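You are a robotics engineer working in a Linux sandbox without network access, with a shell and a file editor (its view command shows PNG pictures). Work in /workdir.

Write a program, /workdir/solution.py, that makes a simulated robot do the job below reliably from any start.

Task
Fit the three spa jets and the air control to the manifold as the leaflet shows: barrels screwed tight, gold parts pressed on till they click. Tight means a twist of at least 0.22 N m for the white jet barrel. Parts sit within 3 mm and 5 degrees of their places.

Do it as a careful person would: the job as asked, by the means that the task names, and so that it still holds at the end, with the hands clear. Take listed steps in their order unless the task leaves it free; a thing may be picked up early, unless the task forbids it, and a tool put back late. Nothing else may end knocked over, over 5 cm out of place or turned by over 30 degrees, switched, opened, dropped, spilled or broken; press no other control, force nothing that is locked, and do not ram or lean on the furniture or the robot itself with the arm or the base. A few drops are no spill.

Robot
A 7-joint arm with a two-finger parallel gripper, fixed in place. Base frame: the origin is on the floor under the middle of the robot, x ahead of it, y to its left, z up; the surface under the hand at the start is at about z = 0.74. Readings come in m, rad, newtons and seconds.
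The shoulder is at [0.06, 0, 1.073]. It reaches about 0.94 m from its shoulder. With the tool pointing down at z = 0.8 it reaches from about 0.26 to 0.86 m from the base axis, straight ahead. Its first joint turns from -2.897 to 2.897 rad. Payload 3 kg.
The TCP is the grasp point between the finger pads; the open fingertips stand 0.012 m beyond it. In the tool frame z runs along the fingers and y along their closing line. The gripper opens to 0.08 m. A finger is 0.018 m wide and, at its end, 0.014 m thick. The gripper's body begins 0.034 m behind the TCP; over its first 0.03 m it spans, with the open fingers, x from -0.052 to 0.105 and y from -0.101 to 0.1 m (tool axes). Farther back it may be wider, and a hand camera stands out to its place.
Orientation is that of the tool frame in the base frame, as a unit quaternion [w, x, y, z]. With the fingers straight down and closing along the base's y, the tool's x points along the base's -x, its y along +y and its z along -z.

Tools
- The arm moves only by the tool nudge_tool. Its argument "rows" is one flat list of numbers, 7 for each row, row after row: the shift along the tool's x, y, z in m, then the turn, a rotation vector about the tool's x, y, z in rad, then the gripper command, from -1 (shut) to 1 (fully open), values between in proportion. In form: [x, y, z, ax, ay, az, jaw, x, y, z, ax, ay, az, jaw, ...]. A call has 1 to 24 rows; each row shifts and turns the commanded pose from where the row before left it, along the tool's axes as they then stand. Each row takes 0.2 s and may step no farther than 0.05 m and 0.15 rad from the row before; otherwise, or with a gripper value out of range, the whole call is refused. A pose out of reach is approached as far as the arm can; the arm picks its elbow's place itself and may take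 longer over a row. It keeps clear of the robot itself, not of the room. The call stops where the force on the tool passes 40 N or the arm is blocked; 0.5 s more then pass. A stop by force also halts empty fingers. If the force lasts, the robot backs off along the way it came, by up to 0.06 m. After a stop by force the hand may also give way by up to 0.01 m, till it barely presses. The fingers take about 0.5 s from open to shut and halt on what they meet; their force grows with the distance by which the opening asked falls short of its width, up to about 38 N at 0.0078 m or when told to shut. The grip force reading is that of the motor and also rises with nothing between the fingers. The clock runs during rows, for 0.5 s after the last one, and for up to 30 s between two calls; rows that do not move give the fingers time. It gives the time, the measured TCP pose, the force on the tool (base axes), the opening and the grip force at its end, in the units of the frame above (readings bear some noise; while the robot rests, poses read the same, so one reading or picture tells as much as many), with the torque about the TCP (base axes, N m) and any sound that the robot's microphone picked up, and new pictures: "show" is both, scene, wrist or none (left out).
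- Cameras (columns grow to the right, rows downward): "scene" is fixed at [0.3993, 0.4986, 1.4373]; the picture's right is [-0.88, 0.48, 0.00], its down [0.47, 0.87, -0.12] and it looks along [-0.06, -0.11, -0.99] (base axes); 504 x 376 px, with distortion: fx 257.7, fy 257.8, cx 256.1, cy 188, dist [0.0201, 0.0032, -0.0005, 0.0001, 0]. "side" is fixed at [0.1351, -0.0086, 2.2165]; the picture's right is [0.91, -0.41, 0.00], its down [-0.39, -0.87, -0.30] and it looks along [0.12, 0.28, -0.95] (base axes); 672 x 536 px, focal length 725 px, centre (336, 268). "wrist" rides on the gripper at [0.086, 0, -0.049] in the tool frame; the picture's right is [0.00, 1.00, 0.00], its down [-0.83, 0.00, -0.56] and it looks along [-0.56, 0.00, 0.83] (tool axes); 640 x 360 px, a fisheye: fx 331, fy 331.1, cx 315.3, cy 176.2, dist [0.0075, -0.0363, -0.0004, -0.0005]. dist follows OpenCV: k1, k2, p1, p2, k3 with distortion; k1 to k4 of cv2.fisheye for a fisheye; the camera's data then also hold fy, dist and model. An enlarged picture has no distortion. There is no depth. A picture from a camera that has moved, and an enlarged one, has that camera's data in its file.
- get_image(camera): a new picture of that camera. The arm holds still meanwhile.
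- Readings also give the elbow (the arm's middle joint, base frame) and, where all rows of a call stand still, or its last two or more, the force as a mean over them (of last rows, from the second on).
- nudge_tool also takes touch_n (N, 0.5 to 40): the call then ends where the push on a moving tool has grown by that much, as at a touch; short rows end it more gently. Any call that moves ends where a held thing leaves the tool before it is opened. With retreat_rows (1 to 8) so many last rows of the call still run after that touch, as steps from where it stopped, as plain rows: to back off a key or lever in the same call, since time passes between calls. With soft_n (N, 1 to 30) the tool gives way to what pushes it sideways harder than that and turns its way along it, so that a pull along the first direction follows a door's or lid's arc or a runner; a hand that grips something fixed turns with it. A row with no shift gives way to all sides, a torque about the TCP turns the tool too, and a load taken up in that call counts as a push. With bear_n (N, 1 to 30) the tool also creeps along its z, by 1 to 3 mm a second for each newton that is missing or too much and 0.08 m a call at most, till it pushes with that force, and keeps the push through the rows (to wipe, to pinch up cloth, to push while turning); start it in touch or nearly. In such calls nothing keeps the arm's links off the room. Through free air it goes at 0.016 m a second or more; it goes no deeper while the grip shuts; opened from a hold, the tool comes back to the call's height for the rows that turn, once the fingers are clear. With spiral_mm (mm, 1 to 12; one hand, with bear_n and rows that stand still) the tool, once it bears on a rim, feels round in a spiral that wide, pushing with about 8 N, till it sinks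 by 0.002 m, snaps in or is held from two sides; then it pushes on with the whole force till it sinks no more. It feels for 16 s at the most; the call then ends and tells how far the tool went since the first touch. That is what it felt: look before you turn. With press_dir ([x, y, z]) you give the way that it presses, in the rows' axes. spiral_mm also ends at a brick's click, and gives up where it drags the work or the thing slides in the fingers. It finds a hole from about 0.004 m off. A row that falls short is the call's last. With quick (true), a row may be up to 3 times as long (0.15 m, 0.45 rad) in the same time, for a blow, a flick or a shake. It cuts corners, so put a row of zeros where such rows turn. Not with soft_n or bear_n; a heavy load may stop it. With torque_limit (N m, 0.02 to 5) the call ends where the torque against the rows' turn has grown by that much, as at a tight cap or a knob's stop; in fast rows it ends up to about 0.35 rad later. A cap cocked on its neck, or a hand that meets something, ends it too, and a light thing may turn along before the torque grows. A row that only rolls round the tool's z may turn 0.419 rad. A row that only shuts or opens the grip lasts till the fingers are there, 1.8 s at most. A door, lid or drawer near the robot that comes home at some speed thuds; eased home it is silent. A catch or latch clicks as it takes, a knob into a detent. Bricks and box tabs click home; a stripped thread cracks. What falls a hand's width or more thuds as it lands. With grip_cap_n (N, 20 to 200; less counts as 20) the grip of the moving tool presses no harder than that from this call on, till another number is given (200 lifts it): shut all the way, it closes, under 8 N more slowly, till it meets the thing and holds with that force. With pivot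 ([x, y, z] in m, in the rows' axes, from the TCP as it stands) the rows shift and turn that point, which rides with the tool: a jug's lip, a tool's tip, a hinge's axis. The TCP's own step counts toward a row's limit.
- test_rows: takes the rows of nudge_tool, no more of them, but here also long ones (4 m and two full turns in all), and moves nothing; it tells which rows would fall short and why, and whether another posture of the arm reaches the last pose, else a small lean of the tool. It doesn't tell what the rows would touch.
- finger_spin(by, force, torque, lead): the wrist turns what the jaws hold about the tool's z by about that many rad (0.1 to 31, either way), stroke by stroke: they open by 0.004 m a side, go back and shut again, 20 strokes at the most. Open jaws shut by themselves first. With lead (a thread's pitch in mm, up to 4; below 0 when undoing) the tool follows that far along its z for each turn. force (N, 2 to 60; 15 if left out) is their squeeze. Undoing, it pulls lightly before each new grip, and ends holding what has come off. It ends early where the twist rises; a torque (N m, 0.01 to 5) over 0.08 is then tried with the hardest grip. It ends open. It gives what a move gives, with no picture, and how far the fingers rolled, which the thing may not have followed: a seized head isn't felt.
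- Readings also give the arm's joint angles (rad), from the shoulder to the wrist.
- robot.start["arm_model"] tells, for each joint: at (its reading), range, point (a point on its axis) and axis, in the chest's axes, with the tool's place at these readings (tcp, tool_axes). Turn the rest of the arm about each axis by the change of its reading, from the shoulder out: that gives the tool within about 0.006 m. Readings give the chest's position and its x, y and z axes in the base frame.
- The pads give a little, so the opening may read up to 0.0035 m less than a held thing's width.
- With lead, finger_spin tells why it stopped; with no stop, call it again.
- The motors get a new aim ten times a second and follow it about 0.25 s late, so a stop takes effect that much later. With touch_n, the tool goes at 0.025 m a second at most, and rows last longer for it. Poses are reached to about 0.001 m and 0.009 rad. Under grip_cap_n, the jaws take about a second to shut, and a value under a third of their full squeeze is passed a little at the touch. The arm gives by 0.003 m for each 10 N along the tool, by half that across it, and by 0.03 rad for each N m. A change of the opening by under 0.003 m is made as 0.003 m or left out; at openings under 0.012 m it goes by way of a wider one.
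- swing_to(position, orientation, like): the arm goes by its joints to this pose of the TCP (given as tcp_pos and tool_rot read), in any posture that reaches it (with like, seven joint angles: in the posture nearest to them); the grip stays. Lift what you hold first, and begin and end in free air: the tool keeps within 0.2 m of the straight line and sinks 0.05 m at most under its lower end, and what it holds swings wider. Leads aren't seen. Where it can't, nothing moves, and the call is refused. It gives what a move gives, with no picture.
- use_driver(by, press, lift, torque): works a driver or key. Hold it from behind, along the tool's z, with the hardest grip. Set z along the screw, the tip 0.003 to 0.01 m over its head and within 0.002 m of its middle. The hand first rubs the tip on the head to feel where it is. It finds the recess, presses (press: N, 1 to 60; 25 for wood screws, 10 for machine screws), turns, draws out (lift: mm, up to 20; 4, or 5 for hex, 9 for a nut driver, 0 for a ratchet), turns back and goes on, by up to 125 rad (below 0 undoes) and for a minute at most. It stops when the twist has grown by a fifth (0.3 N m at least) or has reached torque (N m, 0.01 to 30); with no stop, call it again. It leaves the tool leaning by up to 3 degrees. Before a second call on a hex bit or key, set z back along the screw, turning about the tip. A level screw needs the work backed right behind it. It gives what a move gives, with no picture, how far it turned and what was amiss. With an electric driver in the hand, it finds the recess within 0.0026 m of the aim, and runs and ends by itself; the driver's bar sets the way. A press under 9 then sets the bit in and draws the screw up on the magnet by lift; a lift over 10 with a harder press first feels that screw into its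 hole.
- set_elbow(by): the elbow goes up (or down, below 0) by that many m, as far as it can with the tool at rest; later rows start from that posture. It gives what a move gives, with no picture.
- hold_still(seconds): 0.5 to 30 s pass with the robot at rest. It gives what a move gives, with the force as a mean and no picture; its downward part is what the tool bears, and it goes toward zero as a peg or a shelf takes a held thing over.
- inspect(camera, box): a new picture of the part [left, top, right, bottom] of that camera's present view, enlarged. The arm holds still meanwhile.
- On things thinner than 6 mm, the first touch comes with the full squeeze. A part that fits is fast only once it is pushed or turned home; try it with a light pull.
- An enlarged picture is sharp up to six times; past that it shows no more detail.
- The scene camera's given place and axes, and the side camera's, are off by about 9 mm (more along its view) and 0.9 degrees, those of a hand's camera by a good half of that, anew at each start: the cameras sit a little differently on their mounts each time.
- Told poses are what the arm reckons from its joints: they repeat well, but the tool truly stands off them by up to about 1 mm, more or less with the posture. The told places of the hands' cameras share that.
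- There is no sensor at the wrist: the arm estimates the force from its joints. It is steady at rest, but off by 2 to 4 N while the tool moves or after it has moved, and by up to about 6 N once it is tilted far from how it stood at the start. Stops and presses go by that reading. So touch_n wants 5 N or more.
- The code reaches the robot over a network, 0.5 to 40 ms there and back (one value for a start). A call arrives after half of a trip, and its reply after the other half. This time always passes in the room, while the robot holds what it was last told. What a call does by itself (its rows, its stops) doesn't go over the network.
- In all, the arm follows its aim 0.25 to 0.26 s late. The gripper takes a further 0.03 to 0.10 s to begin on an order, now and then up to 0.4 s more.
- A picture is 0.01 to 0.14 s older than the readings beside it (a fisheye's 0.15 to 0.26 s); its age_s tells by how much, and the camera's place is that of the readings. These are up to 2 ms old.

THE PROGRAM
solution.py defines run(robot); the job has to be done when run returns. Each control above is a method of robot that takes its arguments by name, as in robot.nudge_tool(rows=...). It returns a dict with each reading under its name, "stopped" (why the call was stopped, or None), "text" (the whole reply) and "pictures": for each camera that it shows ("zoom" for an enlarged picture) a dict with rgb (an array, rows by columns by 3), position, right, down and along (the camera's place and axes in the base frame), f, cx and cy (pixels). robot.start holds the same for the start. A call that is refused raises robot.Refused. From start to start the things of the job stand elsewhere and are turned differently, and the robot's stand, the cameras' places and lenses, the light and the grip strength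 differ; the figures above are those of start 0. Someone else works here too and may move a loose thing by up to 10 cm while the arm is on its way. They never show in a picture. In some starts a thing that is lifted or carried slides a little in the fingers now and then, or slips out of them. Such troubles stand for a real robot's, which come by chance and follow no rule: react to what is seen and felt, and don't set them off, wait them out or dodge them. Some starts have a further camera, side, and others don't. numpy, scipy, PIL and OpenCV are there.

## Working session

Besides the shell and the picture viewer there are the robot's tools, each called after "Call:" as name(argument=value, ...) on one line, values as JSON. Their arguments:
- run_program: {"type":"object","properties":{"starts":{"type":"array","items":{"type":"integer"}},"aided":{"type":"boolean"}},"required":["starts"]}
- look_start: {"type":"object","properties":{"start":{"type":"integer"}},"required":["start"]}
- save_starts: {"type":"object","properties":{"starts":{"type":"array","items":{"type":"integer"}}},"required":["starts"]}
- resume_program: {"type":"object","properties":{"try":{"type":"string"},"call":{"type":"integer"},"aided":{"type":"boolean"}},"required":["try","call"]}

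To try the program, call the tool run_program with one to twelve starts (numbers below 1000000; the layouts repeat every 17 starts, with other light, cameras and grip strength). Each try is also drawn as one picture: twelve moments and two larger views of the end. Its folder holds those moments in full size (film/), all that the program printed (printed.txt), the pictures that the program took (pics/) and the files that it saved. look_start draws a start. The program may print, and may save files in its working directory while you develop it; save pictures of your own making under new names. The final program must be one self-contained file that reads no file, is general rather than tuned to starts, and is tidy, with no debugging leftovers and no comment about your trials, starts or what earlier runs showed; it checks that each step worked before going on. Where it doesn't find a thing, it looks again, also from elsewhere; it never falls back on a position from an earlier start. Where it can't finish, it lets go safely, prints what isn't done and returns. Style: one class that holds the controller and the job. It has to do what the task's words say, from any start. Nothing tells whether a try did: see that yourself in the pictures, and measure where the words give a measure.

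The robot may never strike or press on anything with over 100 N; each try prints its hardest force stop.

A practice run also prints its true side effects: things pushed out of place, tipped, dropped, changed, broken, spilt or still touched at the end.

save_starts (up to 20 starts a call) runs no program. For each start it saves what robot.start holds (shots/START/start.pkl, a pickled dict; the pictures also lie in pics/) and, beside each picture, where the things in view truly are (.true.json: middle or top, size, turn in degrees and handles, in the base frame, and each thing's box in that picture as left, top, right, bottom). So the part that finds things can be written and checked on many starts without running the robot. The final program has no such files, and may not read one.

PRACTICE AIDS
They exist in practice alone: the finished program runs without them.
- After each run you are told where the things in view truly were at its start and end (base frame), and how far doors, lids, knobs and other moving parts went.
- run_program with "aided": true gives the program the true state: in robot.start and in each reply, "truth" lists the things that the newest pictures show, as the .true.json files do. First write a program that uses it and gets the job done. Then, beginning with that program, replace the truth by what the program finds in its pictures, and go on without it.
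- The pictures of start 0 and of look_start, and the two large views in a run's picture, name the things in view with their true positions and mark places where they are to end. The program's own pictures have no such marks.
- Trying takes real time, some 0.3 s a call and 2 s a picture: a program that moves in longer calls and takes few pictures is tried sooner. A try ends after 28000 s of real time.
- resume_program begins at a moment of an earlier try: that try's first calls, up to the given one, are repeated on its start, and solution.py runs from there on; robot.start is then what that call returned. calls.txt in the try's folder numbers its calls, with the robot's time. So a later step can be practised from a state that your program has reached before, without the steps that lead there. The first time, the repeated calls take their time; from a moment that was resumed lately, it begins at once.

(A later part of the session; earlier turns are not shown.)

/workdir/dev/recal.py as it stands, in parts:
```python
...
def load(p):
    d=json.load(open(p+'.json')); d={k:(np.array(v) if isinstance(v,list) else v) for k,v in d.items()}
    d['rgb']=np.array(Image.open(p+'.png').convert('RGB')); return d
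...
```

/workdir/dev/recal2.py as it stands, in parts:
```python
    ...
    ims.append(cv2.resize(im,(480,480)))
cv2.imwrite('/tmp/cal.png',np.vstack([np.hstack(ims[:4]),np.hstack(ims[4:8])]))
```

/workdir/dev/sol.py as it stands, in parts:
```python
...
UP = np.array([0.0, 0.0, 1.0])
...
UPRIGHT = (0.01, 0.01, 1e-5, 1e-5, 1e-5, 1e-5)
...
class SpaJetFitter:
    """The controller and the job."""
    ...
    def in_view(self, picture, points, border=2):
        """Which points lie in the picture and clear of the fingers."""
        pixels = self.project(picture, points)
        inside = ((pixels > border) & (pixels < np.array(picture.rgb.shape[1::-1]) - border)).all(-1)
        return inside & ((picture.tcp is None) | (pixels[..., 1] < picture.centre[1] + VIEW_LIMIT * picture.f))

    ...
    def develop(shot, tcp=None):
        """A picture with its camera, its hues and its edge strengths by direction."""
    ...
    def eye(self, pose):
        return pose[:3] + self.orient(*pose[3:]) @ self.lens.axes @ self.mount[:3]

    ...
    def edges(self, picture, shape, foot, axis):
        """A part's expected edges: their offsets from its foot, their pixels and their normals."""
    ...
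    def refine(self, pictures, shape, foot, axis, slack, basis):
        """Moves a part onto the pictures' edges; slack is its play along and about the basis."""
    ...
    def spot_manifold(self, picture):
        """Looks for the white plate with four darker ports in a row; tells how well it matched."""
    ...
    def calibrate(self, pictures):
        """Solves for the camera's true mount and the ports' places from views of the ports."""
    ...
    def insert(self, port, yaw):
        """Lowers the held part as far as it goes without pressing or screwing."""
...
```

Call:
run_program(starts=[34,17,18,19,20,21,22,23,24,25,26,27], aided=true)

```text
start 34: the program ran to its end; ended at 54 s after 32 calls; force stops 0; side effects: none; picture: runs/058_start34/film.png
truly, at the start (base frame, m): black gasket middle [0.207, 0.348, 0.76], turned -15.0 degrees; blue nozzle middle [0.062, 0.459, 0.754], turned -35.0 degrees; silver ball spout middle [0.665, 0.045, 0.756], turned -129.0 degrees; black gasket middle [0.228, 0.425, 0.76], turned -15.0 degrees; blue nozzle middle [0.431, 0.459, 0.754], turned -23.0 degrees; silver ball spout middle [0.631, -0.072, 0.756], turned -118.0 degrees; black gasket middle [0.248, 0.503, 0.76], turned -15.0 degrees; blue nozzle middle [0.305, 0.612, 0.754], turned 34.0 degrees; silver ball spout middle [0.547, 0.434, 0.756], turned -144.0 degrees; red air spool middle [0.773, 0.301, 0.76], turned 47.0 degrees; white jet barrel middle [0.097, 0.676, 0.763], turned -88.0 degrees; gold face ring middle [0.354, 0.234, 0.752], turned 128.0 degrees; white jet barrel middle [0.003, 0.575, 0.763], turned -66.0 degrees; gold face ring middle [0.467, 0.166, 0.752], turned -51.0 degrees; white jet barrel middle [0.152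, 0.759, 0.763], turned -80.0 degrees; gold face ring middle [0.783, 0.158, 0.752], turned 145.0 degrees
truly, at the end (base frame, m): black gasket middle [0.207, 0.348, 0.76], turned -15.0 degrees; blue nozzle middle [0.062, 0.459, 0.754], turned -35.0 degrees; silver ball spout middle [0.665, 0.045, 0.756], turned -129.0 degrees; black gasket middle [0.228, 0.425, 0.76], turned -15.0 degrees; blue nozzle middle [0.431, 0.459, 0.754], turned -23.0 degrees; silver ball spout middle [0.631, -0.072, 0.756], turned -118.0 degrees; black gasket middle [0.248, 0.503, 0.76], turned -15.0 degrees; blue nozzle middle [0.305, 0.612, 0.754], turned 34.0 degrees; silver ball spout middle [0.547, 0.434, 0.756], turned -144.0 degrees; red air spool middle [0.773, 0.301, 0.76], turned 47.0 degrees; white jet barrel middle [0.097, 0.676, 0.763], turned -88.0 degrees; gold face ring middle [0.354, 0.234, 0.752], turned 128.0 degrees; white jet barrel middle [0.003, 0.575, 0.763], turned -66.0 degrees; gold face ring middle [0.467, 0.166, 0.752], turned -51.0 degrees; white jet barrel middle [0.152, 0.759, 0.763], turned -80.0 degrees; gold face ring middle [0.783, 0.158, 0.752], turned 145.0 degrees

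start 17: the program ran to its end; ended at 53 s after 32 calls; force stops 0; side effects: none; picture: runs/058_start17/film.png
truly, at the start (base frame, m): black gasket middle [0.207, 0.348, 0.76], turned -15.0 degrees; blue nozzle middle [0.062, 0.459, 0.754], turned -35.0 degrees; silver ball spout middle [0.665, 0.045, 0.756], turned -129.0 degrees; black gasket middle [0.228, 0.425, 0.76], turned -15.0 degrees; blue nozzle middle [0.431, 0.459, 0.754], turned -23.0 degrees; silver ball spout middle [0.631, -0.072, 0.756], turned -118.0 degrees; black gasket middle [0.248, 0.503, 0.76], turned -15.0 degrees; blue nozzle middle [0.305, 0.612, 0.754], turned 34.0 degrees; silver ball spout middle [0.547, 0.434, 0.756], turned -144.0 degrees; red air spool middle [0.773, 0.301, 0.76], turned 47.0 degrees; white jet barrel middle [0.097, 0.676, 0.763], turned -88.0 degrees; gold face ring middle [0.354, 0.234, 0.752], turned 128.0 degrees; white jet barrel middle [0.003, 0.575, 0.763], turned -66.0 degrees; gold face ring middle [0.467, 0.166, 0.752], turned -51.0 degrees; white jet barrel middle [0.152, 0.759, 0.763], turned -80.0 degrees; gold face ring middle [0.783, 0.158, 0.752], turned 145.0 degrees
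truly, at the end (base frame, m): black gasket middle [0.207, 0.348, 0.76], turned -15.0 degrees; blue nozzle middle [0.062, 0.459, 0.754], turned -35.0 degrees; silver ball spout middle [0.665, 0.045, 0.756], turned -129.0 degrees; black gasket middle [0.228, 0.425, 0.76], turned -15.0 degrees; blue nozzle middle [0.431, 0.459, 0.754], turned -23.0 degrees; silver ball spout middle [0.631, -0.072, 0.756], turned -118.0 degrees; black gasket middle [0.248, 0.503, 0.76], turned -15.0 degrees; blue nozzle middle [0.305, 0.612, 0.754], turned 34.0 degrees; silver ball spout middle [0.547, 0.434, 0.756], turned -144.0 degrees; red air spool middle [0.773, 0.301, 0.76], turned 47.0 degrees; white jet barrel middle [0.097, 0.676, 0.763], turned -88.0 degrees; gold face ring middle [0.354, 0.234, 0.752], turned 128.0 degrees; white jet barrel middle [0.003, 0.575, 0.763], turned -66.0 degrees; gold face ring middle [0.467, 0.166, 0.752], turned -51.0 degrees; white jet barrel middle [0.152, 0.759, 0.763], turned -80.0 degrees; gold face ring middle [0.783, 0.158, 0.752], turned 145.0 degrees

start 18: the program ran to its end; ended at 111 s after 64 calls; force stops 0; side effects: none; picture: runs/058_start18/film.png
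truly, at the start (base frame, m): black gasket middle [0.2, 0.467, 0.76], turned -53.0 degrees; blue nozzle middle [0.084, 0.524, 0.754], turned 55.0 degrees; silver ball spout middle [0.773, 0.064, 0.756], turned 147.0 degrees; black gasket middle [0.264, 0.515, 0.76], turned -53.0 degrees; blue nozzle middle [0.375, 0.273, 0.754], turned -33.0 degrees; silver ball spout middle [0.691, 0.05, 0.756], turned 85.0 degrees; black gasket middle [0.327, 0.563, 0.76], turned -53.0 degrees; blue nozzle middle [0.15, 0.654, 0.754], turned 88.0 degrees; silver ball spout middle [0.696, 0.254, 0.756], turned -73.0 degrees; red air spool middle [0.736, -0.109, 0.76], turned 164.0 degrees; white jet barrel middle [0.317, 0.35, 0.763], turned -107.0 degrees; gold face ring middle [0.562, 0.07, 0.752], turned 161.0 degrees; white jet barrel middle [0.477, 0.471, 0.763], turned -7.0 degrees; gold face ring middle [0.326, 0.224, 0.752], turned 155.0 degrees; white jet barrel middle [0.027, 0.637, 0.763], turned -173.0 degrees; gold face ring middle [0.608, 0.358, 0.752], turned 142.0 degrees
truly, at the end (base frame, m): black gasket middle [0.2, 0.467, 0.76], turned -53.0 degrees; blue nozzle middle [0.084, 0.524, 0.754], turned 55.0 degrees; silver ball spout middle [0.773, 0.064, 0.756], turned 147.0 degrees; black gasket middle [0.264, 0.515, 0.76], turned -53.0 degrees; blue nozzle middle [0.375, 0.273, 0.754], turned -33.0 degrees; silver ball spout middle [0.691, 0.05, 0.756], turned 85.0 degrees; black gasket middle [0.327, 0.563, 0.76], turned -53.0 degrees; blue nozzle middle [0.15, 0.654, 0.754], turned 88.0 degrees; silver ball spout middle [0.696, 0.254, 0.756], turned -73.0 degrees; red air spool middle [0.736, -0.109, 0.76], turned 164.0 degrees; white jet barrel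 middle [0.317, 0.35, 0.763], turned -107.0 degrees; gold face ring middle [0.562, 0.07, 0.752], turned 161.0 degrees; white jet barrel middle [0.477, 0.471, 0.763], turned -7.0 degrees; gold face ring middle [0.326, 0.224, 0.752], turned 155.0 degrees; white jet barrel middle [0.027, 0.637, 0.763], turned -173.0 degrees; gold face ring middle [0.608, 0.358, 0.752], turned 142.0 degrees
Looking for the manifold again: the ports didn't show clearly.

start 19: the program ran to its end; ended at 52 s after 32 calls; force stops 0; side effects: none; picture: runs/058_start19/film.png
truly, at the start (base frame, m): black gasket middle [0.218, 0.488, 0.76], turned -46.0 degrees; blue nozzle middle [0.272, 0.4, 0.754], turned 146.0 degrees; silver ball spout middle [0.668, 0.0, 0.756], turned -32.0 degrees; black gasket middle [0.275, 0.544, 0.76], turned -46.0 degrees; blue nozzle middle [0.388, 0.502, 0.754], turned -66.0 degrees; silver ball spout middle [0.621, 0.285, 0.756], turned -159.0 degrees; black gasket middle [0.332, 0.6, 0.76], turned -46.0 degrees; blue nozzle middle [0.127, 0.368, 0.754], turned 70.0 degrees; silver ball spout middle [0.426, 0.454, 0.756], turned -127.0 degrees; red air spool middle [0.702, 0.29, 0.76], turned 14.0 degrees; white jet barrel middle [0.294, 0.734, 0.763], turned 74.0 degrees; gold face ring middle [0.506, 0.065, 0.752], turned 56.0 degrees; white jet barrel middle [0.306, 0.248, 0.763], turned -92.0 degrees; gold face ring middle [0.749, 0.07, 0.752], turned -16.0 degrees; white jet barrel middle [0.094, 0.553, 0.763], turned 67.0 degrees; gold face ring middle [0.48, 0.392, 0.752], turned -153.0 degrees
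truly, at the end (base frame, m): black gasket middle [0.218, 0.488, 0.76], turned -46.0 degrees; blue nozzle middle [0.272, 0.4, 0.754], turned 146.0 degrees; silver ball spout middle [0.668, 0.0, 0.756], turned -32.0 degrees; black gasket middle [0.275, 0.544, 0.76], turned -46.0 degrees; blue nozzle middle [0.388, 0.502, 0.754], turned -66.0 degrees; silver ball spout middle [0.621, 0.285, 0.756], turned -159.0 degrees; black gasket middle [0.332, 0.6, 0.76], turned -46.0 degrees; blue nozzle middle [0.127, 0.368, 0.754], turned 70.0 degrees; silver ball spout middle [0.426, 0.454, 0.756], turned -127.0 degrees; red air spool middle [0.702, 0.29, 0.76], turned 14.0 degrees; white jet barrel middle [0.294, 0.734, 0.763], turned 74.0 degrees; gold face ring middle [0.506, 0.065, 0.752], turned 56.0 degrees; white jet barrel middle [0.306, 0.248, 0.763], turned -92.0 degrees; gold face ring middle [0.749, 0.07, 0.752], turned -16.0 degrees; white jet barrel middle [0.094, 0.553, 0.763], turned 67.0 degrees; gold face ring middle [0.48, 0.392, 0.752], turned -153.0 degrees

start 20: the program ran to its end; ended at 52 s after 32 calls; force stops 0; side effects: none; picture: runs/058_start20/film.png
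truly, at the start (base frame, m): black gasket middle [0.156, 0.683, 0.76], turned -77.0 degrees; blue nozzle middle [0.137, 0.803, 0.754], turned -143.0 degrees; silver ball spout middle [0.547, 0.113, 0.756], turned -139.0 degrees; black gasket middle [0.234, 0.702, 0.76], turned -77.0 degrees; blue nozzle middle [0.298, 0.52, 0.754], turned -1.0 degrees; silver ball spout middle [0.461, 0.221, 0.756], turned 134.0 degrees; black gasket middle [0.312, 0.72, 0.76], turned -77.0 degrees; blue nozzle middle [0.388, 0.434, 0.754], turned -125.0 degrees; silver ball spout middle [0.358, 0.393, 0.756], turned 122.0 degrees; red air spool middle [0.555, 0.283, 0.76], turned -117.0 degrees; white jet barrel middle [0.038, 0.753, 0.763], turned 163.0 degrees; gold face ring middle [0.727, 0.164, 0.752], turned -166.0 degrees; white jet barrel middle [0.07, 0.592, 0.763], turned -87.0 degrees; gold face ring middle [0.57, 0.513, 0.752], turned 173.0 degrees; white jet barrel middle [0.392, 0.656, 0.763], turned -40.0 degrees; gold face ring middle [0.737, 0.43, 0.752], turned -4.0 degrees
truly, at the end (base frame, m): black gasket middle [0.156, 0.683, 0.76], turned -77.0 degrees; blue nozzle middle [0.137, 0.803, 0.754], turned -143.0 degrees; silver ball spout middle [0.547, 0.113, 0.756], turned -139.0 degrees; black gasket middle [0.234, 0.702, 0.76], turned -77.0 degrees; blue nozzle middle [0.298, 0.52, 0.754], turned -1.0 degrees; silver ball spout middle [0.461, 0.221, 0.756], turned 134.0 degrees; black gasket middle [0.312, 0.72, 0.76], turned -77.0 degrees; blue nozzle middle [0.388, 0.434, 0.754], turned -125.0 degrees; silver ball spout middle [0.358, 0.393, 0.756], turned 122.0 degrees; red air spool middle [0.555, 0.283, 0.76], turned -117.0 degrees; white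 jet barrel middle [0.038, 0.753, 0.763], turned 163.0 degrees; gold face ring middle [0.727, 0.164, 0.752], turned -166.0 degrees; white jet barrel middle [0.07, 0.592, 0.763], turned -87.0 degrees; gold face ring middle [0.57, 0.513, 0.752], turned 173.0 degrees; white jet barrel middle [0.392, 0.656, 0.763], turned -40.0 degrees; gold face ring middle [0.737, 0.43, 0.752], turned -4.0 degrees

start 21: the program ran to its end; ended at 53 s after 32 calls; force stops 0; side effects: none; picture: runs/058_start21/film.png
truly, at the start (base frame, m): black gasket middle [0.149, 0.538, 0.76], turned -42.0 degrees; blue nozzle middle [0.37, 0.588, 0.754], turned 64.0 degrees; silver ball spout middle [0.521, 0.127, 0.756], turned -97.0 degrees; black gasket middle [0.203, 0.598, 0.76], turned -42.0 degrees; blue nozzle middle [-0.109, 0.615, 0.754], turned 30.0 degrees; silver ball spout middle [0.606, 0.242, 0.756], turned 76.0 degrees; black gasket middle [0.257, 0.657, 0.76], turned -42.0 degrees; blue nozzle middle [0.108, 0.809, 0.754], turned -163.0 degrees; silver ball spout middle [0.741, 0.229, 0.756], turned 26.0 degrees; red air spool middle [0.536, 0.278, 0.76], turned -4.0 degrees; white jet barrel middle [-0.047, 0.653, 0.763], turned -25.0 degrees; gold face ring middle [0.414, 0.465, 0.752], turned 105.0 degrees; white jet barrel middle [0.077, 0.747, 0.763], turned -30.0 degrees; gold face ring middle [0.393, 0.247, 0.752], turned -90.0 degrees; white jet barrel middle [0.024, 0.572, 0.763], turned 179.0 degrees; gold face ring middle [0.656, 0.33, 0.752], turned -88.0 degrees
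truly, at the end (base frame, m): black gasket middle [0.149, 0.538, 0.76], turned -42.0 degrees; blue nozzle middle [0.37, 0.588, 0.754], turned 64.0 degrees; silver ball spout middle [0.521, 0.127, 0.756], turned -97.0 degrees; black gasket middle [0.203, 0.598, 0.76], turned -42.0 degrees; blue nozzle middle [-0.109, 0.615, 0.754], turned 30.0 degrees; silver ball spout middle [0.606, 0.242, 0.756], turned 76.0 degrees; black gasket middle [0.257, 0.657, 0.76], turned -42.0 degrees; blue nozzle middle [0.108, 0.809, 0.754], turned -163.0 degrees; silver ball spout middle [0.741, 0.229, 0.756], turned 26.0 degrees; red air spool middle [0.536, 0.278, 0.76], turned -4.0 degrees; white jet barrel middle [-0.047, 0.653, 0.763], turned -25.0 degrees; gold face ring middle [0.414, 0.465, 0.752], turned 105.0 degrees; white jet barrel middle [0.077, 0.747, 0.763], turned -30.0 degrees; gold face ring middle [0.393, 0.247, 0.752], turned -90.0 degrees; white jet barrel middle [0.024, 0.572, 0.763], turned 179.0 degrees; gold face ring middle [0.656, 0.33, 0.752], turned -88.0 degrees

start 22: the program ran to its end; ended at 53 s after 32 calls; force stops 0; side effects: none; picture: runs/058_start22/film.png
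truly, at the start (base frame, m): black gasket middle [0.192, 0.47, 0.76], turned -45.0 degrees; blue nozzle middle [0.362, 0.333, 0.754], turned -37.0 degrees; silver ball spout middle [0.638, -0.026, 0.756], turned 114.0 degrees; black gasket middle [0.248, 0.527, 0.76], turned -45.0 degrees; blue nozzle middle [0.125, 0.539, 0.754], turned -34.0 degrees; silver ball spout middle [0.324, 0.295, 0.756], turned -83.0 degrees; black gasket middle [0.305, 0.583, 0.76], turned -45.0 degrees; blue nozzle middle [0.417, 0.56, 0.754], turned -113.0 degrees; silver ball spout middle [0.569, 0.059, 0.756], turned -42.0 degrees; red air spool middle [0.658, 0.268, 0.76], turned 131.0 degrees; white jet barrel middle [0.029, 0.602, 0.763], turned -140.0 degrees; gold face ring middle [0.77, 0.148, 0.752], turned 117.0 degrees; white jet barrel middle [0.238, 0.844, 0.763], turned -142.0 degrees; gold face ring middle [0.599, 0.167, 0.752], turned 118.0 degrees; white jet barrel middle [0.225, 0.632, 0.763], turned 54.0 degrees; gold face ring middle [0.694, 0.034, 0.752], turned 164.0 degrees
truly, at the end (base frame, m): black gasket middle [0.192, 0.47, 0.76], turned -45.0 degrees; blue nozzle middle [0.362, 0.333, 0.754], turned -37.0 degrees; silver ball spout middle [0.638, -0.026, 0.756], turned 114.0 degrees; black gasket middle [0.248, 0.527, 0.76], turned -45.0 degrees; blue nozzle middle [0.125, 0.539, 0.754], turned -34.0 degrees; silver ball spout middle [0.324, 0.295, 0.756], turned -83.0 degrees; black gasket middle [0.305, 0.583, 0.76], turned -45.0 degrees; blue nozzle middle [0.417, 0.56, 0.754], turned -113.0 degrees; silver ball spout middle [0.569, 0.059, 0.756], turned -42.0 degrees; red air spool middle [0.658, 0.268, 0.76], turned 131.0 degrees; white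 jet barrel middle [0.029, 0.602, 0.763], turned -140.0 degrees; gold face ring middle [0.77, 0.148, 0.752], turned 117.0 degrees; white jet barrel middle [0.238, 0.844, 0.763], turned -142.0 degrees; gold face ring middle [0.599, 0.167, 0.752], turned 118.0 degrees; white jet barrel middle [0.225, 0.632, 0.763], turned 54.0 degrees; gold face ring middle [0.694, 0.034, 0.752], turned 164.0 degrees

start 23: the program ran to its end; ended at 51 s after 32 calls; force stops 0; side effects: none; picture: runs/058_start23/film.png
truly, at the start (base frame, m): black gasket middle [0.513, 0.266, 0.76], turned -79.0 degrees; blue nozzle middle [0.771, 0.459, 0.754], turned 20.0 degrees; silver ball spout middle [0.496, -0.466, 0.756], turned -26.0 degrees; black gasket middle [0.592, 0.281, 0.76], turned -79.0 degrees; blue nozzle middle [0.671, 0.6, 0.754], turned -171.0 degrees; silver ball spout middle [0.809, -0.442, 0.756], turned -52.0 degrees; black gasket middle [0.67, 0.297, 0.76], turned -79.0 degrees; blue nozzle middle [0.499, 0.382, 0.754], turned -139.0 degrees; silver ball spout middle [0.744, -0.174, 0.756], turned -100.0 degrees; red air spool middle [0.696, -0.354, 0.76], turned 98.0 degrees; white jet barrel middle [0.719, 0.391, 0.763], turned -17.0 degrees; gold face ring middle [0.526, -0.041, 0.752], turned 56.0 degrees; white jet barrel middle [0.533, 0.474, 0.763], turned 36.0 degrees; gold face ring middle [0.619, -0.218, 0.752], turned 98.0 degrees; white jet barrel middle [0.879, 0.293, 0.763], turned -32.0 degrees; gold face ring middle [0.509, -0.341, 0.752], turned -115.0 degrees
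truly, at the end (base frame, m): black gasket middle [0.513, 0.266, 0.76], turned -79.0 degrees; blue nozzle middle [0.771, 0.459, 0.754], turned 20.0 degrees; silver ball spout middle [0.496, -0.466, 0.756], turned -26.0 degrees; black gasket middle [0.592, 0.281, 0.76], turned -79.0 degrees; blue nozzle middle [0.671, 0.6, 0.754], turned -171.0 degrees; silver ball spout middle [0.809, -0.442, 0.756], turned -52.0 degrees; black gasket middle [0.67, 0.297, 0.76], turned -79.0 degrees; blue nozzle middle [0.499, 0.382, 0.754], turned -139.0 degrees; silver ball spout middle [0.744, -0.174, 0.756], turned -100.0 degrees; red air spool middle [0.696, -0.354, 0.76], turned 98.0 degrees; white jet barrel middle [0.719, 0.391, 0.763], turned -17.0 degrees; gold face ring middle [0.526, -0.041, 0.752], turned 56.0 degrees; white jet barrel middle [0.533, 0.474, 0.763], turned 36.0 degrees; gold face ring middle [0.619, -0.218, 0.752], turned 98.0 degrees; white jet barrel middle [0.879, 0.293, 0.763], turned -32.0 degrees; gold face ring middle [0.509, -0.341, 0.752], turned -115.0 degrees

start 24: the program ran to its end; ended at 51 s after 32 calls; force stops 0; side effects: none; picture: runs/058_start24/film.png
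truly, at the start (base frame, m): black gasket middle [0.575, -0.127, 0.76], turned -132.0 degrees; blue nozzle middle [0.36, -0.135, 0.754], turned 26.0 degrees; silver ball spout middle [0.259, -0.361, 0.756], turned -19.0 degrees; black gasket middle [0.635, -0.181, 0.76], turned -132.0 degrees; blue nozzle middle [0.505, -0.069, 0.754], turned -51.0 degrees; silver ball spout middle [0.451, -0.366, 0.756], turned -70.0 degrees; black gasket middle [0.694, -0.234, 0.76], turned -132.0 degrees; blue nozzle middle [0.538, -0.319, 0.754], turned 121.0 degrees; silver ball spout middle [0.35, -0.447, 0.756], turned 88.0 degrees; red air spool middle [0.079, -0.555, 0.76], turned -169.0 degrees; white jet barrel middle [0.411, -0.181, 0.763], turned 72.0 degrees; gold face ring middle [0.048, -0.486, 0.752], turned -146.0 degrees; white jet barrel middle [0.665, -0.039, 0.763], turned 10.0 degrees; gold face ring middle [0.176, -0.327, 0.752], turned 135.0 degrees; white jet barrel middle [0.849, -0.152, 0.763], turned 100.0 degrees; gold face ring middle [0.146, -0.698, 0.752], turned -162.0 degrees
truly, at the end (base frame, m): black gasket middle [0.575, -0.127, 0.76], turned -132.0 degrees; blue nozzle middle [0.36, -0.135, 0.754], turned 26.0 degrees; silver ball spout middle [0.259, -0.361, 0.756], turned -19.0 degrees; black gasket middle [0.635, -0.181, 0.76], turned -132.0 degrees; blue nozzle middle [0.505, -0.069, 0.754], turned -51.0 degrees; silver ball spout middle [0.451, -0.366, 0.756], turned -70.0 degrees; black gasket middle [0.694, -0.234, 0.76], turned -132.0 degrees; blue nozzle middle [0.538, -0.319, 0.754], turned 121.0 degrees; silver ball spout middle [0.35, -0.447, 0.756], turned 88.0 degrees; red air spool middle [0.079, -0.555, 0.76], turned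 -169.0 degrees; white jet barrel middle [0.411, -0.181, 0.763], turned 72.0 degrees; gold face ring middle [0.048, -0.486, 0.752], turned -146.0 degrees; white jet barrel middle [0.665, -0.039, 0.763], turned 10.0 degrees; gold face ring middle [0.176, -0.327, 0.752], turned 135.0 degrees; white jet barrel middle [0.849, -0.152, 0.763], turned 100.0 degrees; gold face ring middle [0.146, -0.698, 0.752], turned -162.0 degrees

start 25: the program ran to its end; ended at 52 s after 32 calls; force stops 0; side effects: none; picture: runs/058_start25/film.png
truly, at the start (base frame, m): black gasket middle [0.157, 0.462, 0.76], turned -32.0 degrees; blue nozzle middle [-0.045, 0.646, 0.754], turned 68.0 degrees; silver ball spout middle [0.598, -0.088, 0.756], turned 149.0 degrees; black gasket middle [0.199, 0.529, 0.76], turned -32.0 degrees; blue nozzle middle [0.282, 0.365, 0.754], turned 114.0 degrees; silver ball spout middle [0.743, 0.054, 0.756], turned 124.0 degrees; black gasket middle [0.242, 0.597, 0.76], turned -32.0 degrees; blue nozzle middle [0.198, 0.376, 0.754], turned -122.0 degrees; silver ball spout middle [0.378, 0.219, 0.756], turned -83.0 degrees; red air spool middle [0.587, 0.063, 0.76], turned 114.0 degrees; white jet barrel middle [0.318, 0.671, 0.763], turned 74.0 degrees; gold face ring middle [0.685, -0.069, 0.752], turned 11.0 degrees; white jet barrel middle [0.124, 0.614, 0.763], turned 56.0 degrees; gold face ring middle [0.655, 0.245, 0.752], turned 4.0 degrees; white jet barrel middle [0.225, 0.735, 0.763], turned -4.0 degrees; gold face ring middle [0.657, 0.11, 0.752], turned 140.0 degrees
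truly, at the end (base frame, m): black gasket middle [0.157, 0.462, 0.76], turned -32.0 degrees; blue nozzle middle [-0.045, 0.646, 0.754], turned 68.0 degrees; silver ball spout middle [0.598, -0.088, 0.756], turned 149.0 degrees; black gasket middle [0.199, 0.529, 0.76], turned -32.0 degrees; blue nozzle middle [0.282, 0.365, 0.754], turned 114.0 degrees; silver ball spout middle [0.743, 0.054, 0.756], turned 124.0 degrees; black gasket middle [0.242, 0.597, 0.76], turned -32.0 degrees; blue nozzle middle [0.198, 0.376, 0.754], turned -122.0 degrees; silver ball spout middle [0.378, 0.219, 0.756], turned -83.0 degrees; red air spool middle [0.587, 0.063, 0.76], turned 114.0 degrees; white jet barrel middle [0.318, 0.671, 0.763], turned 74.0 degrees; gold face ring middle [0.685, -0.069, 0.752], turned 11.0 degrees; white jet barrel middle [0.124, 0.614, 0.763], turned 56.0 degrees; gold face ring middle [0.655, 0.245, 0.752], turned 4.0 degrees; white jet barrel middle [0.225, 0.735, 0.763], turned -4.0 degrees; gold face ring middle [0.657, 0.11, 0.752], turned 140.0 degrees

start 26: the program ran to its end; ended at 53 s after 32 calls; force stops 0; side effects: none; picture: runs/058_start26/film.png
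truly, at the start (base frame, m): black gasket middle [0.171, 0.558, 0.76], turned -60.0 degrees; blue nozzle middle [0.122, 0.481, 0.754], turned 61.0 degrees; silver ball spout middle [0.299, 0.233, 0.756], turned -104.0 degrees; black gasket middle [0.24, 0.599, 0.76], turned -60.0 degrees; blue nozzle middle [0.224, 0.285, 0.754], turned 9.0 degrees; silver ball spout middle [0.744, 0.037, 0.756], turned -155.0 degrees; black gasket middle [0.31, 0.639, 0.76], turned -60.0 degrees; blue nozzle middle [0.47, 0.424, 0.754], turned 17.0 degrees; silver ball spout middle [0.569, 0.29, 0.756], turned 61.0 degrees; red air spool middle [0.423, 0.081, 0.76], turned -93.0 degrees; white jet barrel middle [0.152, 0.339, 0.763], turned -108.0 degrees; gold face ring middle [0.62, 0.014, 0.752], turned 62.0 degrees; white jet barrel middle [0.02, 0.635, 0.763], turned 137.0 degrees; gold face ring middle [0.624, 0.181, 0.752], turned 22.0 degrees; white jet barrel middle [0.281, 0.812, 0.763], turned 137.0 degrees; gold face ring middle [0.446, 0.19, 0.752], turned -173.0 degrees
truly, at the end (base frame, m): black gasket middle [0.171, 0.558, 0.76], turned -60.0 degrees; blue nozzle middle [0.122, 0.481, 0.754], turned 61.0 degrees; silver ball spout middle [0.299, 0.233, 0.756], turned -104.0 degrees; black gasket middle [0.24, 0.599, 0.76], turned -60.0 degrees; blue nozzle middle [0.224, 0.285, 0.754], turned 9.0 degrees; silver ball spout middle [0.744, 0.037, 0.756], turned -155.0 degrees; black gasket middle [0.31, 0.639, 0.76], turned -60.0 degrees; blue nozzle middle [0.47, 0.424, 0.754], turned 17.0 degrees; silver ball spout middle [0.569, 0.29, 0.756], turned 61.0 degrees; red air spool middle [0.423, 0.081, 0.76], turned -93.0 degrees; white jet barrel middle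 [0.152, 0.339, 0.763], turned -108.0 degrees; gold face ring middle [0.62, 0.014, 0.752], turned 62.0 degrees; white jet barrel middle [0.02, 0.635, 0.763], turned 137.0 degrees; gold face ring middle [0.624, 0.181, 0.752], turned 22.0 degrees; white jet barrel middle [0.281, 0.812, 0.763], turned 137.0 degrees; gold face ring middle [0.446, 0.19, 0.752], turned -173.0 degrees

start 27: the program ran to its end; ended at 50 s after 32 calls; force stops 0; side effects: none; picture: runs/058_start27/film.png
truly, at the start (base frame, m): black gasket middle [0.46, -0.041, 0.76], turned -131.0 degrees; blue nozzle middle [0.544, 0.038, 0.754], turned -44.0 degrees; silver ball spout middle [0.3, -0.213, 0.756], turned -35.0 degrees; black gasket middle [0.52, -0.093, 0.76], turned -131.0 degrees; blue nozzle middle [0.535, 0.099, 0.754], turned 178.0 degrees; silver ball spout middle [0.096, -0.38, 0.756], turned 57.0 degrees; black gasket middle [0.581, -0.146, 0.76], turned -131.0 degrees; blue nozzle middle [0.688, -0.084, 0.754], turned 93.0 degrees; silver ball spout middle [-0.031, -0.633, 0.756], turned 171.0 degrees; red air spool middle [0.19, -0.614, 0.76], turned 161.0 degrees; white jet barrel middle [0.792, -0.001, 0.763], turned -7.0 degrees; gold face ring middle [0.188, -0.452, 0.752], turned -6.0 degrees; white jet barrel middle [0.398, -0.158, 0.763], turned 98.0 degrees; gold face ring middle [0.326, -0.628, 0.752], turned -128.0 degrees; white jet barrel middle [0.639, 0.072, 0.763], turned 75.0 degrees; gold face ring middle [0.088, -0.698, 0.752], turned -12.0 degrees
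truly, at the end (base frame, m): black gasket middle [0.46, -0.041, 0.76], turned -131.0 degrees; blue nozzle middle [0.544, 0.038, 0.754], turned -44.0 degrees; silver ball spout middle [0.3, -0.213, 0.756], turned -35.0 degrees; black gasket middle [0.52, -0.093, 0.76], turned -131.0 degrees; blue nozzle middle [0.535, 0.099, 0.754], turned 178.0 degrees; silver ball spout middle [0.096, -0.38, 0.756], turned 57.0 degrees; black gasket middle [0.581, -0.146, 0.76], turned -131.0 degrees; blue nozzle middle [0.688, -0.084, 0.754], turned 93.0 degrees; silver ball spout middle [-0.031, -0.633, 0.756], turned 171.0 degrees; red air spool middle [0.19, -0.614, 0.76], turned 161.0 degrees; white jet barrel middle [0.792, -0.001, 0.763], turned -7.0 degrees; gold face ring middle [0.188, -0.452, 0.752], turned -6.0 degrees; white jet barrel middle [0.398, -0.158, 0.763], turned 98.0 degrees; gold face ring middle [0.326, -0.628, 0.752], turned -128.0 degrees; white jet barrel middle [0.639, 0.072, 0.763], turned 75.0 degrees; gold face ring middle [0.088, -0.698, 0.752], turned -12.0 degrees
```

```bash
cd /workdir; cat > dev/cal3.py <<'EOF'
import sys; sys.path.insert(0,'/workdir/dev')
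from sol import *
import pickle,glob,json,re
np.set_printoptions(precision=1, suppress=True, linewidth=200)
def data(s): return pickle.load(open(f'/workdir/runs/058_start{s}/cal.pkl','rb'))
def setup(s, use_pos, cls=SpaJetFitter):
    st,log,before,mount,ports=data(s)
    j=cls(Record(start=st)); j.ports,j.heading,j.mount=before[0].copy(),before[1],before[2].copy()
    n=before[3]; m=before[4]
    shots=[log[n-m-2]]+log[n-m+1:n]
    g=SpaJetFitter(Record(start=st)).mount
    pics=[j.develop(l, l['position']-np.array([l['right'],l['down'],l['along']]).T@g[:3] if use_pos else l['tcp']) for l in shots]
    return j,pics,shots,mount,ports
if __name__=='__main__':
  from multiprocessing import Pool
  def one(s):
    out=[]
    for use_pos in (0,1):
        j,pics,shots,mount,ports=setup(s,use_pos)
        ok=j.calibrate(pics)
        res=[]
        for p in pics[1:]:
            r=[(j.refine([p],j.shapes['port'],port,UP,UPRIGHT,np.eye(3)).foot-port)[:2] for port in j.ports if j.in_view(p,port+0.02*UP,40)]
            res.append(np.linalg.norm(np.mean(r,0))*1e3 if r else -1)
        out.append(f'{s} {use_pos} {ok} mount {j.mount*1e3} mid {j.ports.mean(0)*1e3} res {np.array(res)}')
    return '\n'.join(out)
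  with Pool(6) as P:
    for o in P.imap(one,[34,17,18,19,20,21,22,23,24,25,26,27]): print(o)
EOF
nproc; time python3 dev/cal3.py
```

```text
2
34 0 True mount [ -2.1 -40.5 -83.5 -12.8  -3.5  16.2] mid [423.4 349.8 800.8] res [0.4 0.2 0.1 0.3 0.6 0.2 0.3]
34 1 True mount [ -2.7 -41.2 -82.9 -11.8  -3.8  15.5] mid [422.8 349.2 800.1] res [0.4 0.2 0.  0.3 0.5 0.1 0.1]
17 0 True mount [   1.1  -45.2 -101.2    3.3   -0.7   -3.9] mid [421.4 349.9 801.8] res [0.4 0.5 0.1 0.1 0.1 0.1 0.1]
17 1 True mount [   0.6  -45.  -100.1    3.    -1.    -3.4] mid [422.1 349.4 800.9] res [0.4 0.5 0.  0.1 0.1 0.1 0.1]
18 0 True mount [  -0.7  -42.5 -102.5   -6.     2.8   -3. ] mid [456.3 314.6 801.9] res [0.3 0.2 0.1 0.2 0.2 0.3 0.1]
18 1 True mount [   0.3  -43.4 -101.6   -6.4    4.    -3.1] mid [455.9 315.6 800.8] res [0.3 0.1 0.1 0.2 0.2 0.3 0.1]
19 0 True mount [  0.2 -41.5 -93.2   2.2  -1.8   2.4] mid [420.6 349.9 802.2] res [0.3 0.3 0.2 0.4 0.5 0.  0. ]
19 1 True mount [  0.9 -41.2 -91.7   3.3  -1.3   1.2] mid [421.3 350.1 801.5] res [0.2 0.4 0.2 0.3 0.5 0.2 0.3]
20 0 True mount [  0.  -40.8 -89.9   1.6   8.1  -2. ] mid [420.1 491.6 802.1] res [0.2 0.5 0.3 0.3 0.4 0.1 0.1]
20 1 True mount [  0.5 -42.  -89.8   2.    8.8  -1.7] mid [419.3 492.  801.2] res [0.1 0.3 0.2 0.3 0.3 0.1 0.2]
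21 0 True mount [  2.1 -44.2 -93.4  -5.4   1.7   9.9] mid [350.5 420.2 801.3] res [0.2 0.1 0.3 0.1 0.3 0.2 0. ]
21 1 True mount [  1.7 -44.9 -94.   -5.7   1.8   9.4] mid [349.9 419.5 800.8] res [0.3 0.1 0.3 0.2 0.3 0.3 0.3]
22 0 True mount [ -0.9 -42.  -93.    2.5  11.    3.7] mid [456.  385.8 801.9] res [0.2 0.3 0.2 0.3 0.6 0.2 0.1]
22 1 True mount [ -0.3 -42.3 -92.5   2.5  11.1   3.4] mid [456.3 386.6 801.1] res [0.2 0.4 0.2 0.4 0.2 0.2 0.1]
23 0 True mount [ -0.9 -47.5 -93.8  -4.8   5.    6.4] mid [644.3  49.3 802.5] res [0.3 0.4 0.3 0.2 0.1 0.2 0.2]
23 1 True mount [ -1.5 -49.2 -93.   -4.9   5.2   5.7] mid [643.4  48.9 801.1] res [0.2 0.3 0.2 0.2 0.3 0.1 0.1]
24 0 True mount [  5.  -42.4 -98.2  -7.2   1.6  10.4] mid [ 385.3 -314.4  802.2] res [0.4 0.4 0.1 0.2 0.5 0.2 0.2]
24 1 True mount [  5.  -43.6 -98.   -7.3   0.8  11.8] mid [ 384.6 -314.3  801.4] res [0.6 0.4 0.1 0.2 0.2 0.1 0.1]
25 0 True mount [ -1.8 -40.7 -88.4  -5.7   0.9  11.8] mid [420.9 349.7 802.4] res [0.1 0.5 0.6 0.2 0.3 0.1 0.2]
25 1 True mount [ -2.3 -40.8 -87.4  -5.5   1.1  10.8] mid [421.5 349.2 801.8] res [0.2 0.4 0.3 0.3 0.5 0.1 0.1]
26 0 True mount [ -2.4 -45.4 -82.2  -4.6   1.3  -0.9] mid [385.6 385.2 802.1] res [0.2 0.1 0.1 0.2 0.6 0.1 0.2]
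26 1 True mount [ -3.2 -45.6 -81.5  -5.    1.4  -1.6] mid [386.  384.4 801.3] res [0.3 0.2 0.  0.3 0.3 0.4 0.1]
27 0 True mount [ -4.5 -38.4 -89.2  -4.2  -4.1  -2.1] mid [ 385.4 -314.8  802.5] res [0.1 0.2 0.2 0.2 0.3 0.2 0. ]
27 1 True mount [ -3.9 -39.6 -88.7  -4.3  -4.2  -1.7] mid [ 384.7 -314.3  801.2] res [0.2 0.4 0.4 0.1 0.4 0.  0.1]
real	2m47.828s
user	5m10.474s
sys	0m6.325s
```

```bash
cd /workdir; cat > dev/cal4.py <<'EOF'
from cal3 import *
s=int(sys.argv[1])
j,pics,shots,mount,ports=setup(s,0)
print('init',j.ports*1e3)
ok=j.calibrate(pics); print(ok,j.mount*1e3,j.ports*1e3)
ims=[]
for p,l in zip(pics,shots):
    im=p.rgb.astype('u1')[...,::-1].copy()
    print(l['pose']*[1e3,1e3,1e3,1,1],end=' ')
    for port in j.ports:
        if j.in_view(p,port+0.02*UP,40):
            f=j.refine([p],j.shapes['port'],port,UP,UPRIGHT,np.eye(3)); print('  ',(f.foot-port)[:2]*1e3, round(f.support,2),end='')
            for u,v in j.edges(p,j.shapes['port'],port,UP)[1][::2]: cv2.circle(im,(int(round(u)),int(round(v))),1,(255,0,255),-1)
    print()
    ims.append(cv2.resize(im,(480,480)))
cv2.imwrite('/tmp/cal.png',np.vstack([np.hstack(ims[:4]),np.hstack(ims[4:8])]))
EOF
cd dev; python3 cal4.py 34
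```

```text
init [[527.4 257.7 802. ]
 [466.5 312.6 802. ]
 [405.5 367.4 802. ]
 [344.6 422.3 802. ]]
True [ -2.1 -40.5 -83.5 -12.8  -3.5  16.2] [[510.5 262.4 800.8]
 [452.5 320.5 800.8]
 [394.3 378.9 800.8]
 [336.3 437.2 800.8]]
[ 331.2  419.3 1095.2    2.3    0.4]    [ 0.3 -0.1] 0.71   [ 0.1 -0. ] 0.63   [-0.1  0.6] 0.62   [0.  0.2] 0.76
[500.2 280.7 909.1   2.4  -0. ]    [-0.3  0.2] 0.82
[439.3 335.8 908.4   2.4  -0. ]    [0.  0.2] 0.93
[378.4 391.3 908.6   2.4   0. ]    [0.1 0.1] 0.91
[317.9 446.2 908.5   2.4   0. ]    [ 0.2 -0.2] 0.92
[460.  316.7 910.1   2.4  -0.4]    [-0.1 -0.4] 0.92   [-0.  -0.8] 0.91   [-0.3 -0.7] 0.9
[435.9 347.8 908.9  -0.6   0. ]    [-0.3  0. ] 0.34   [0.2 0.3] 0.32
[508.5 285.6 919.5  -0.6   0.6]    [-0.1  0.4] 0.29   [0.1 0.1] 0.35
```

View /tmp/cal.png

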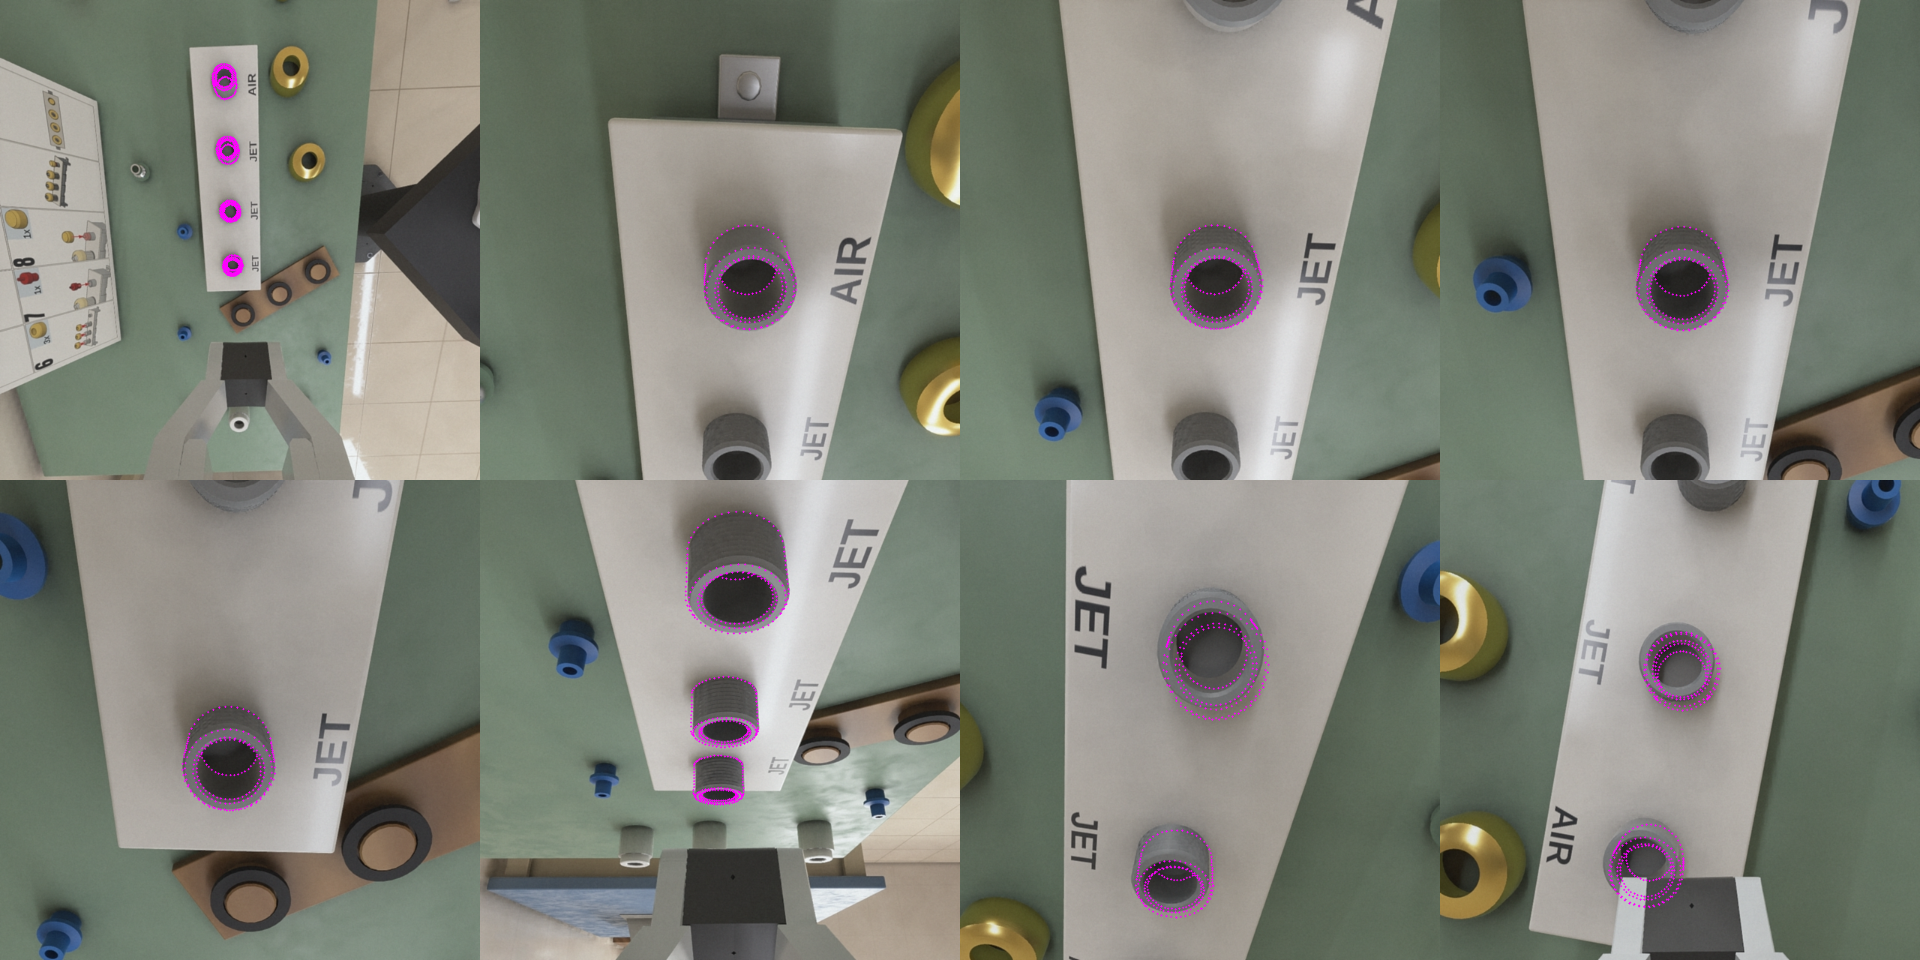

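```bash
cd /workdir/dev; cat > cal5.py <<'EOF'
from cal3 import *
st,log,before,mount,ports=data(18)
j=SpaJetFitter(Record(start=st))
print(len(log))
ims=[]
for l in log[:12]:
    print(l['pose']*[1e3,1e3,1e3,1,1]); ims.append(cv2.resize(l['rgb'][...,::-1],(400,400)))
cv2.imwrite('/tmp/cal.png',np.vstack([np.hstack(ims[:4]),np.hstack(ims[4:8]),np.hstack(ims[8:12])]))
for n in (0,1,10,11):
    j=SpaJetFitter(Record(start=st)); print(n, j.spot_manifold(j.develop(log[n],log[n]['tcp'])), None if j.ports is None else j.ports[[0,3]]*1e3)
EOF
python3 cal5.py
```

```text
20
[ 389.9  374.8 1097.7    2.3    0.4]
[ 138.1  624.4 1096.9    2.4    0.4]
[ 627.9  152.7 1096.1    2.4    0.4]
[521.1 255.9 910.3   2.4  -0. ]
[462.  312.4 909.6   2.4  -0. ]
[403.6 369.7 909.5   2.4  -0. ]
[344.3 425.8 909.7   2.4  -0. ]
[482.3 292.2 910.6   2.4  -0.4]
[453.4 324.1 910.4  -0.6  -0. ]
[523.9 258.1 921.9  -0.6   0.5]
[ 386.5  375.  1087.4    2.3    0.4]
[ 139.4  623.9 1087.8    2.4    0.4]
0 0.9587574 [[544.5 230.6 802. ]
 [367.5 401.4 802. ]]
1 0.027029037 None
10 0.9604349 [[544.5 230.6 802. ]
 [367.5 401.4 802. ]]
11 0.036866188 None
```

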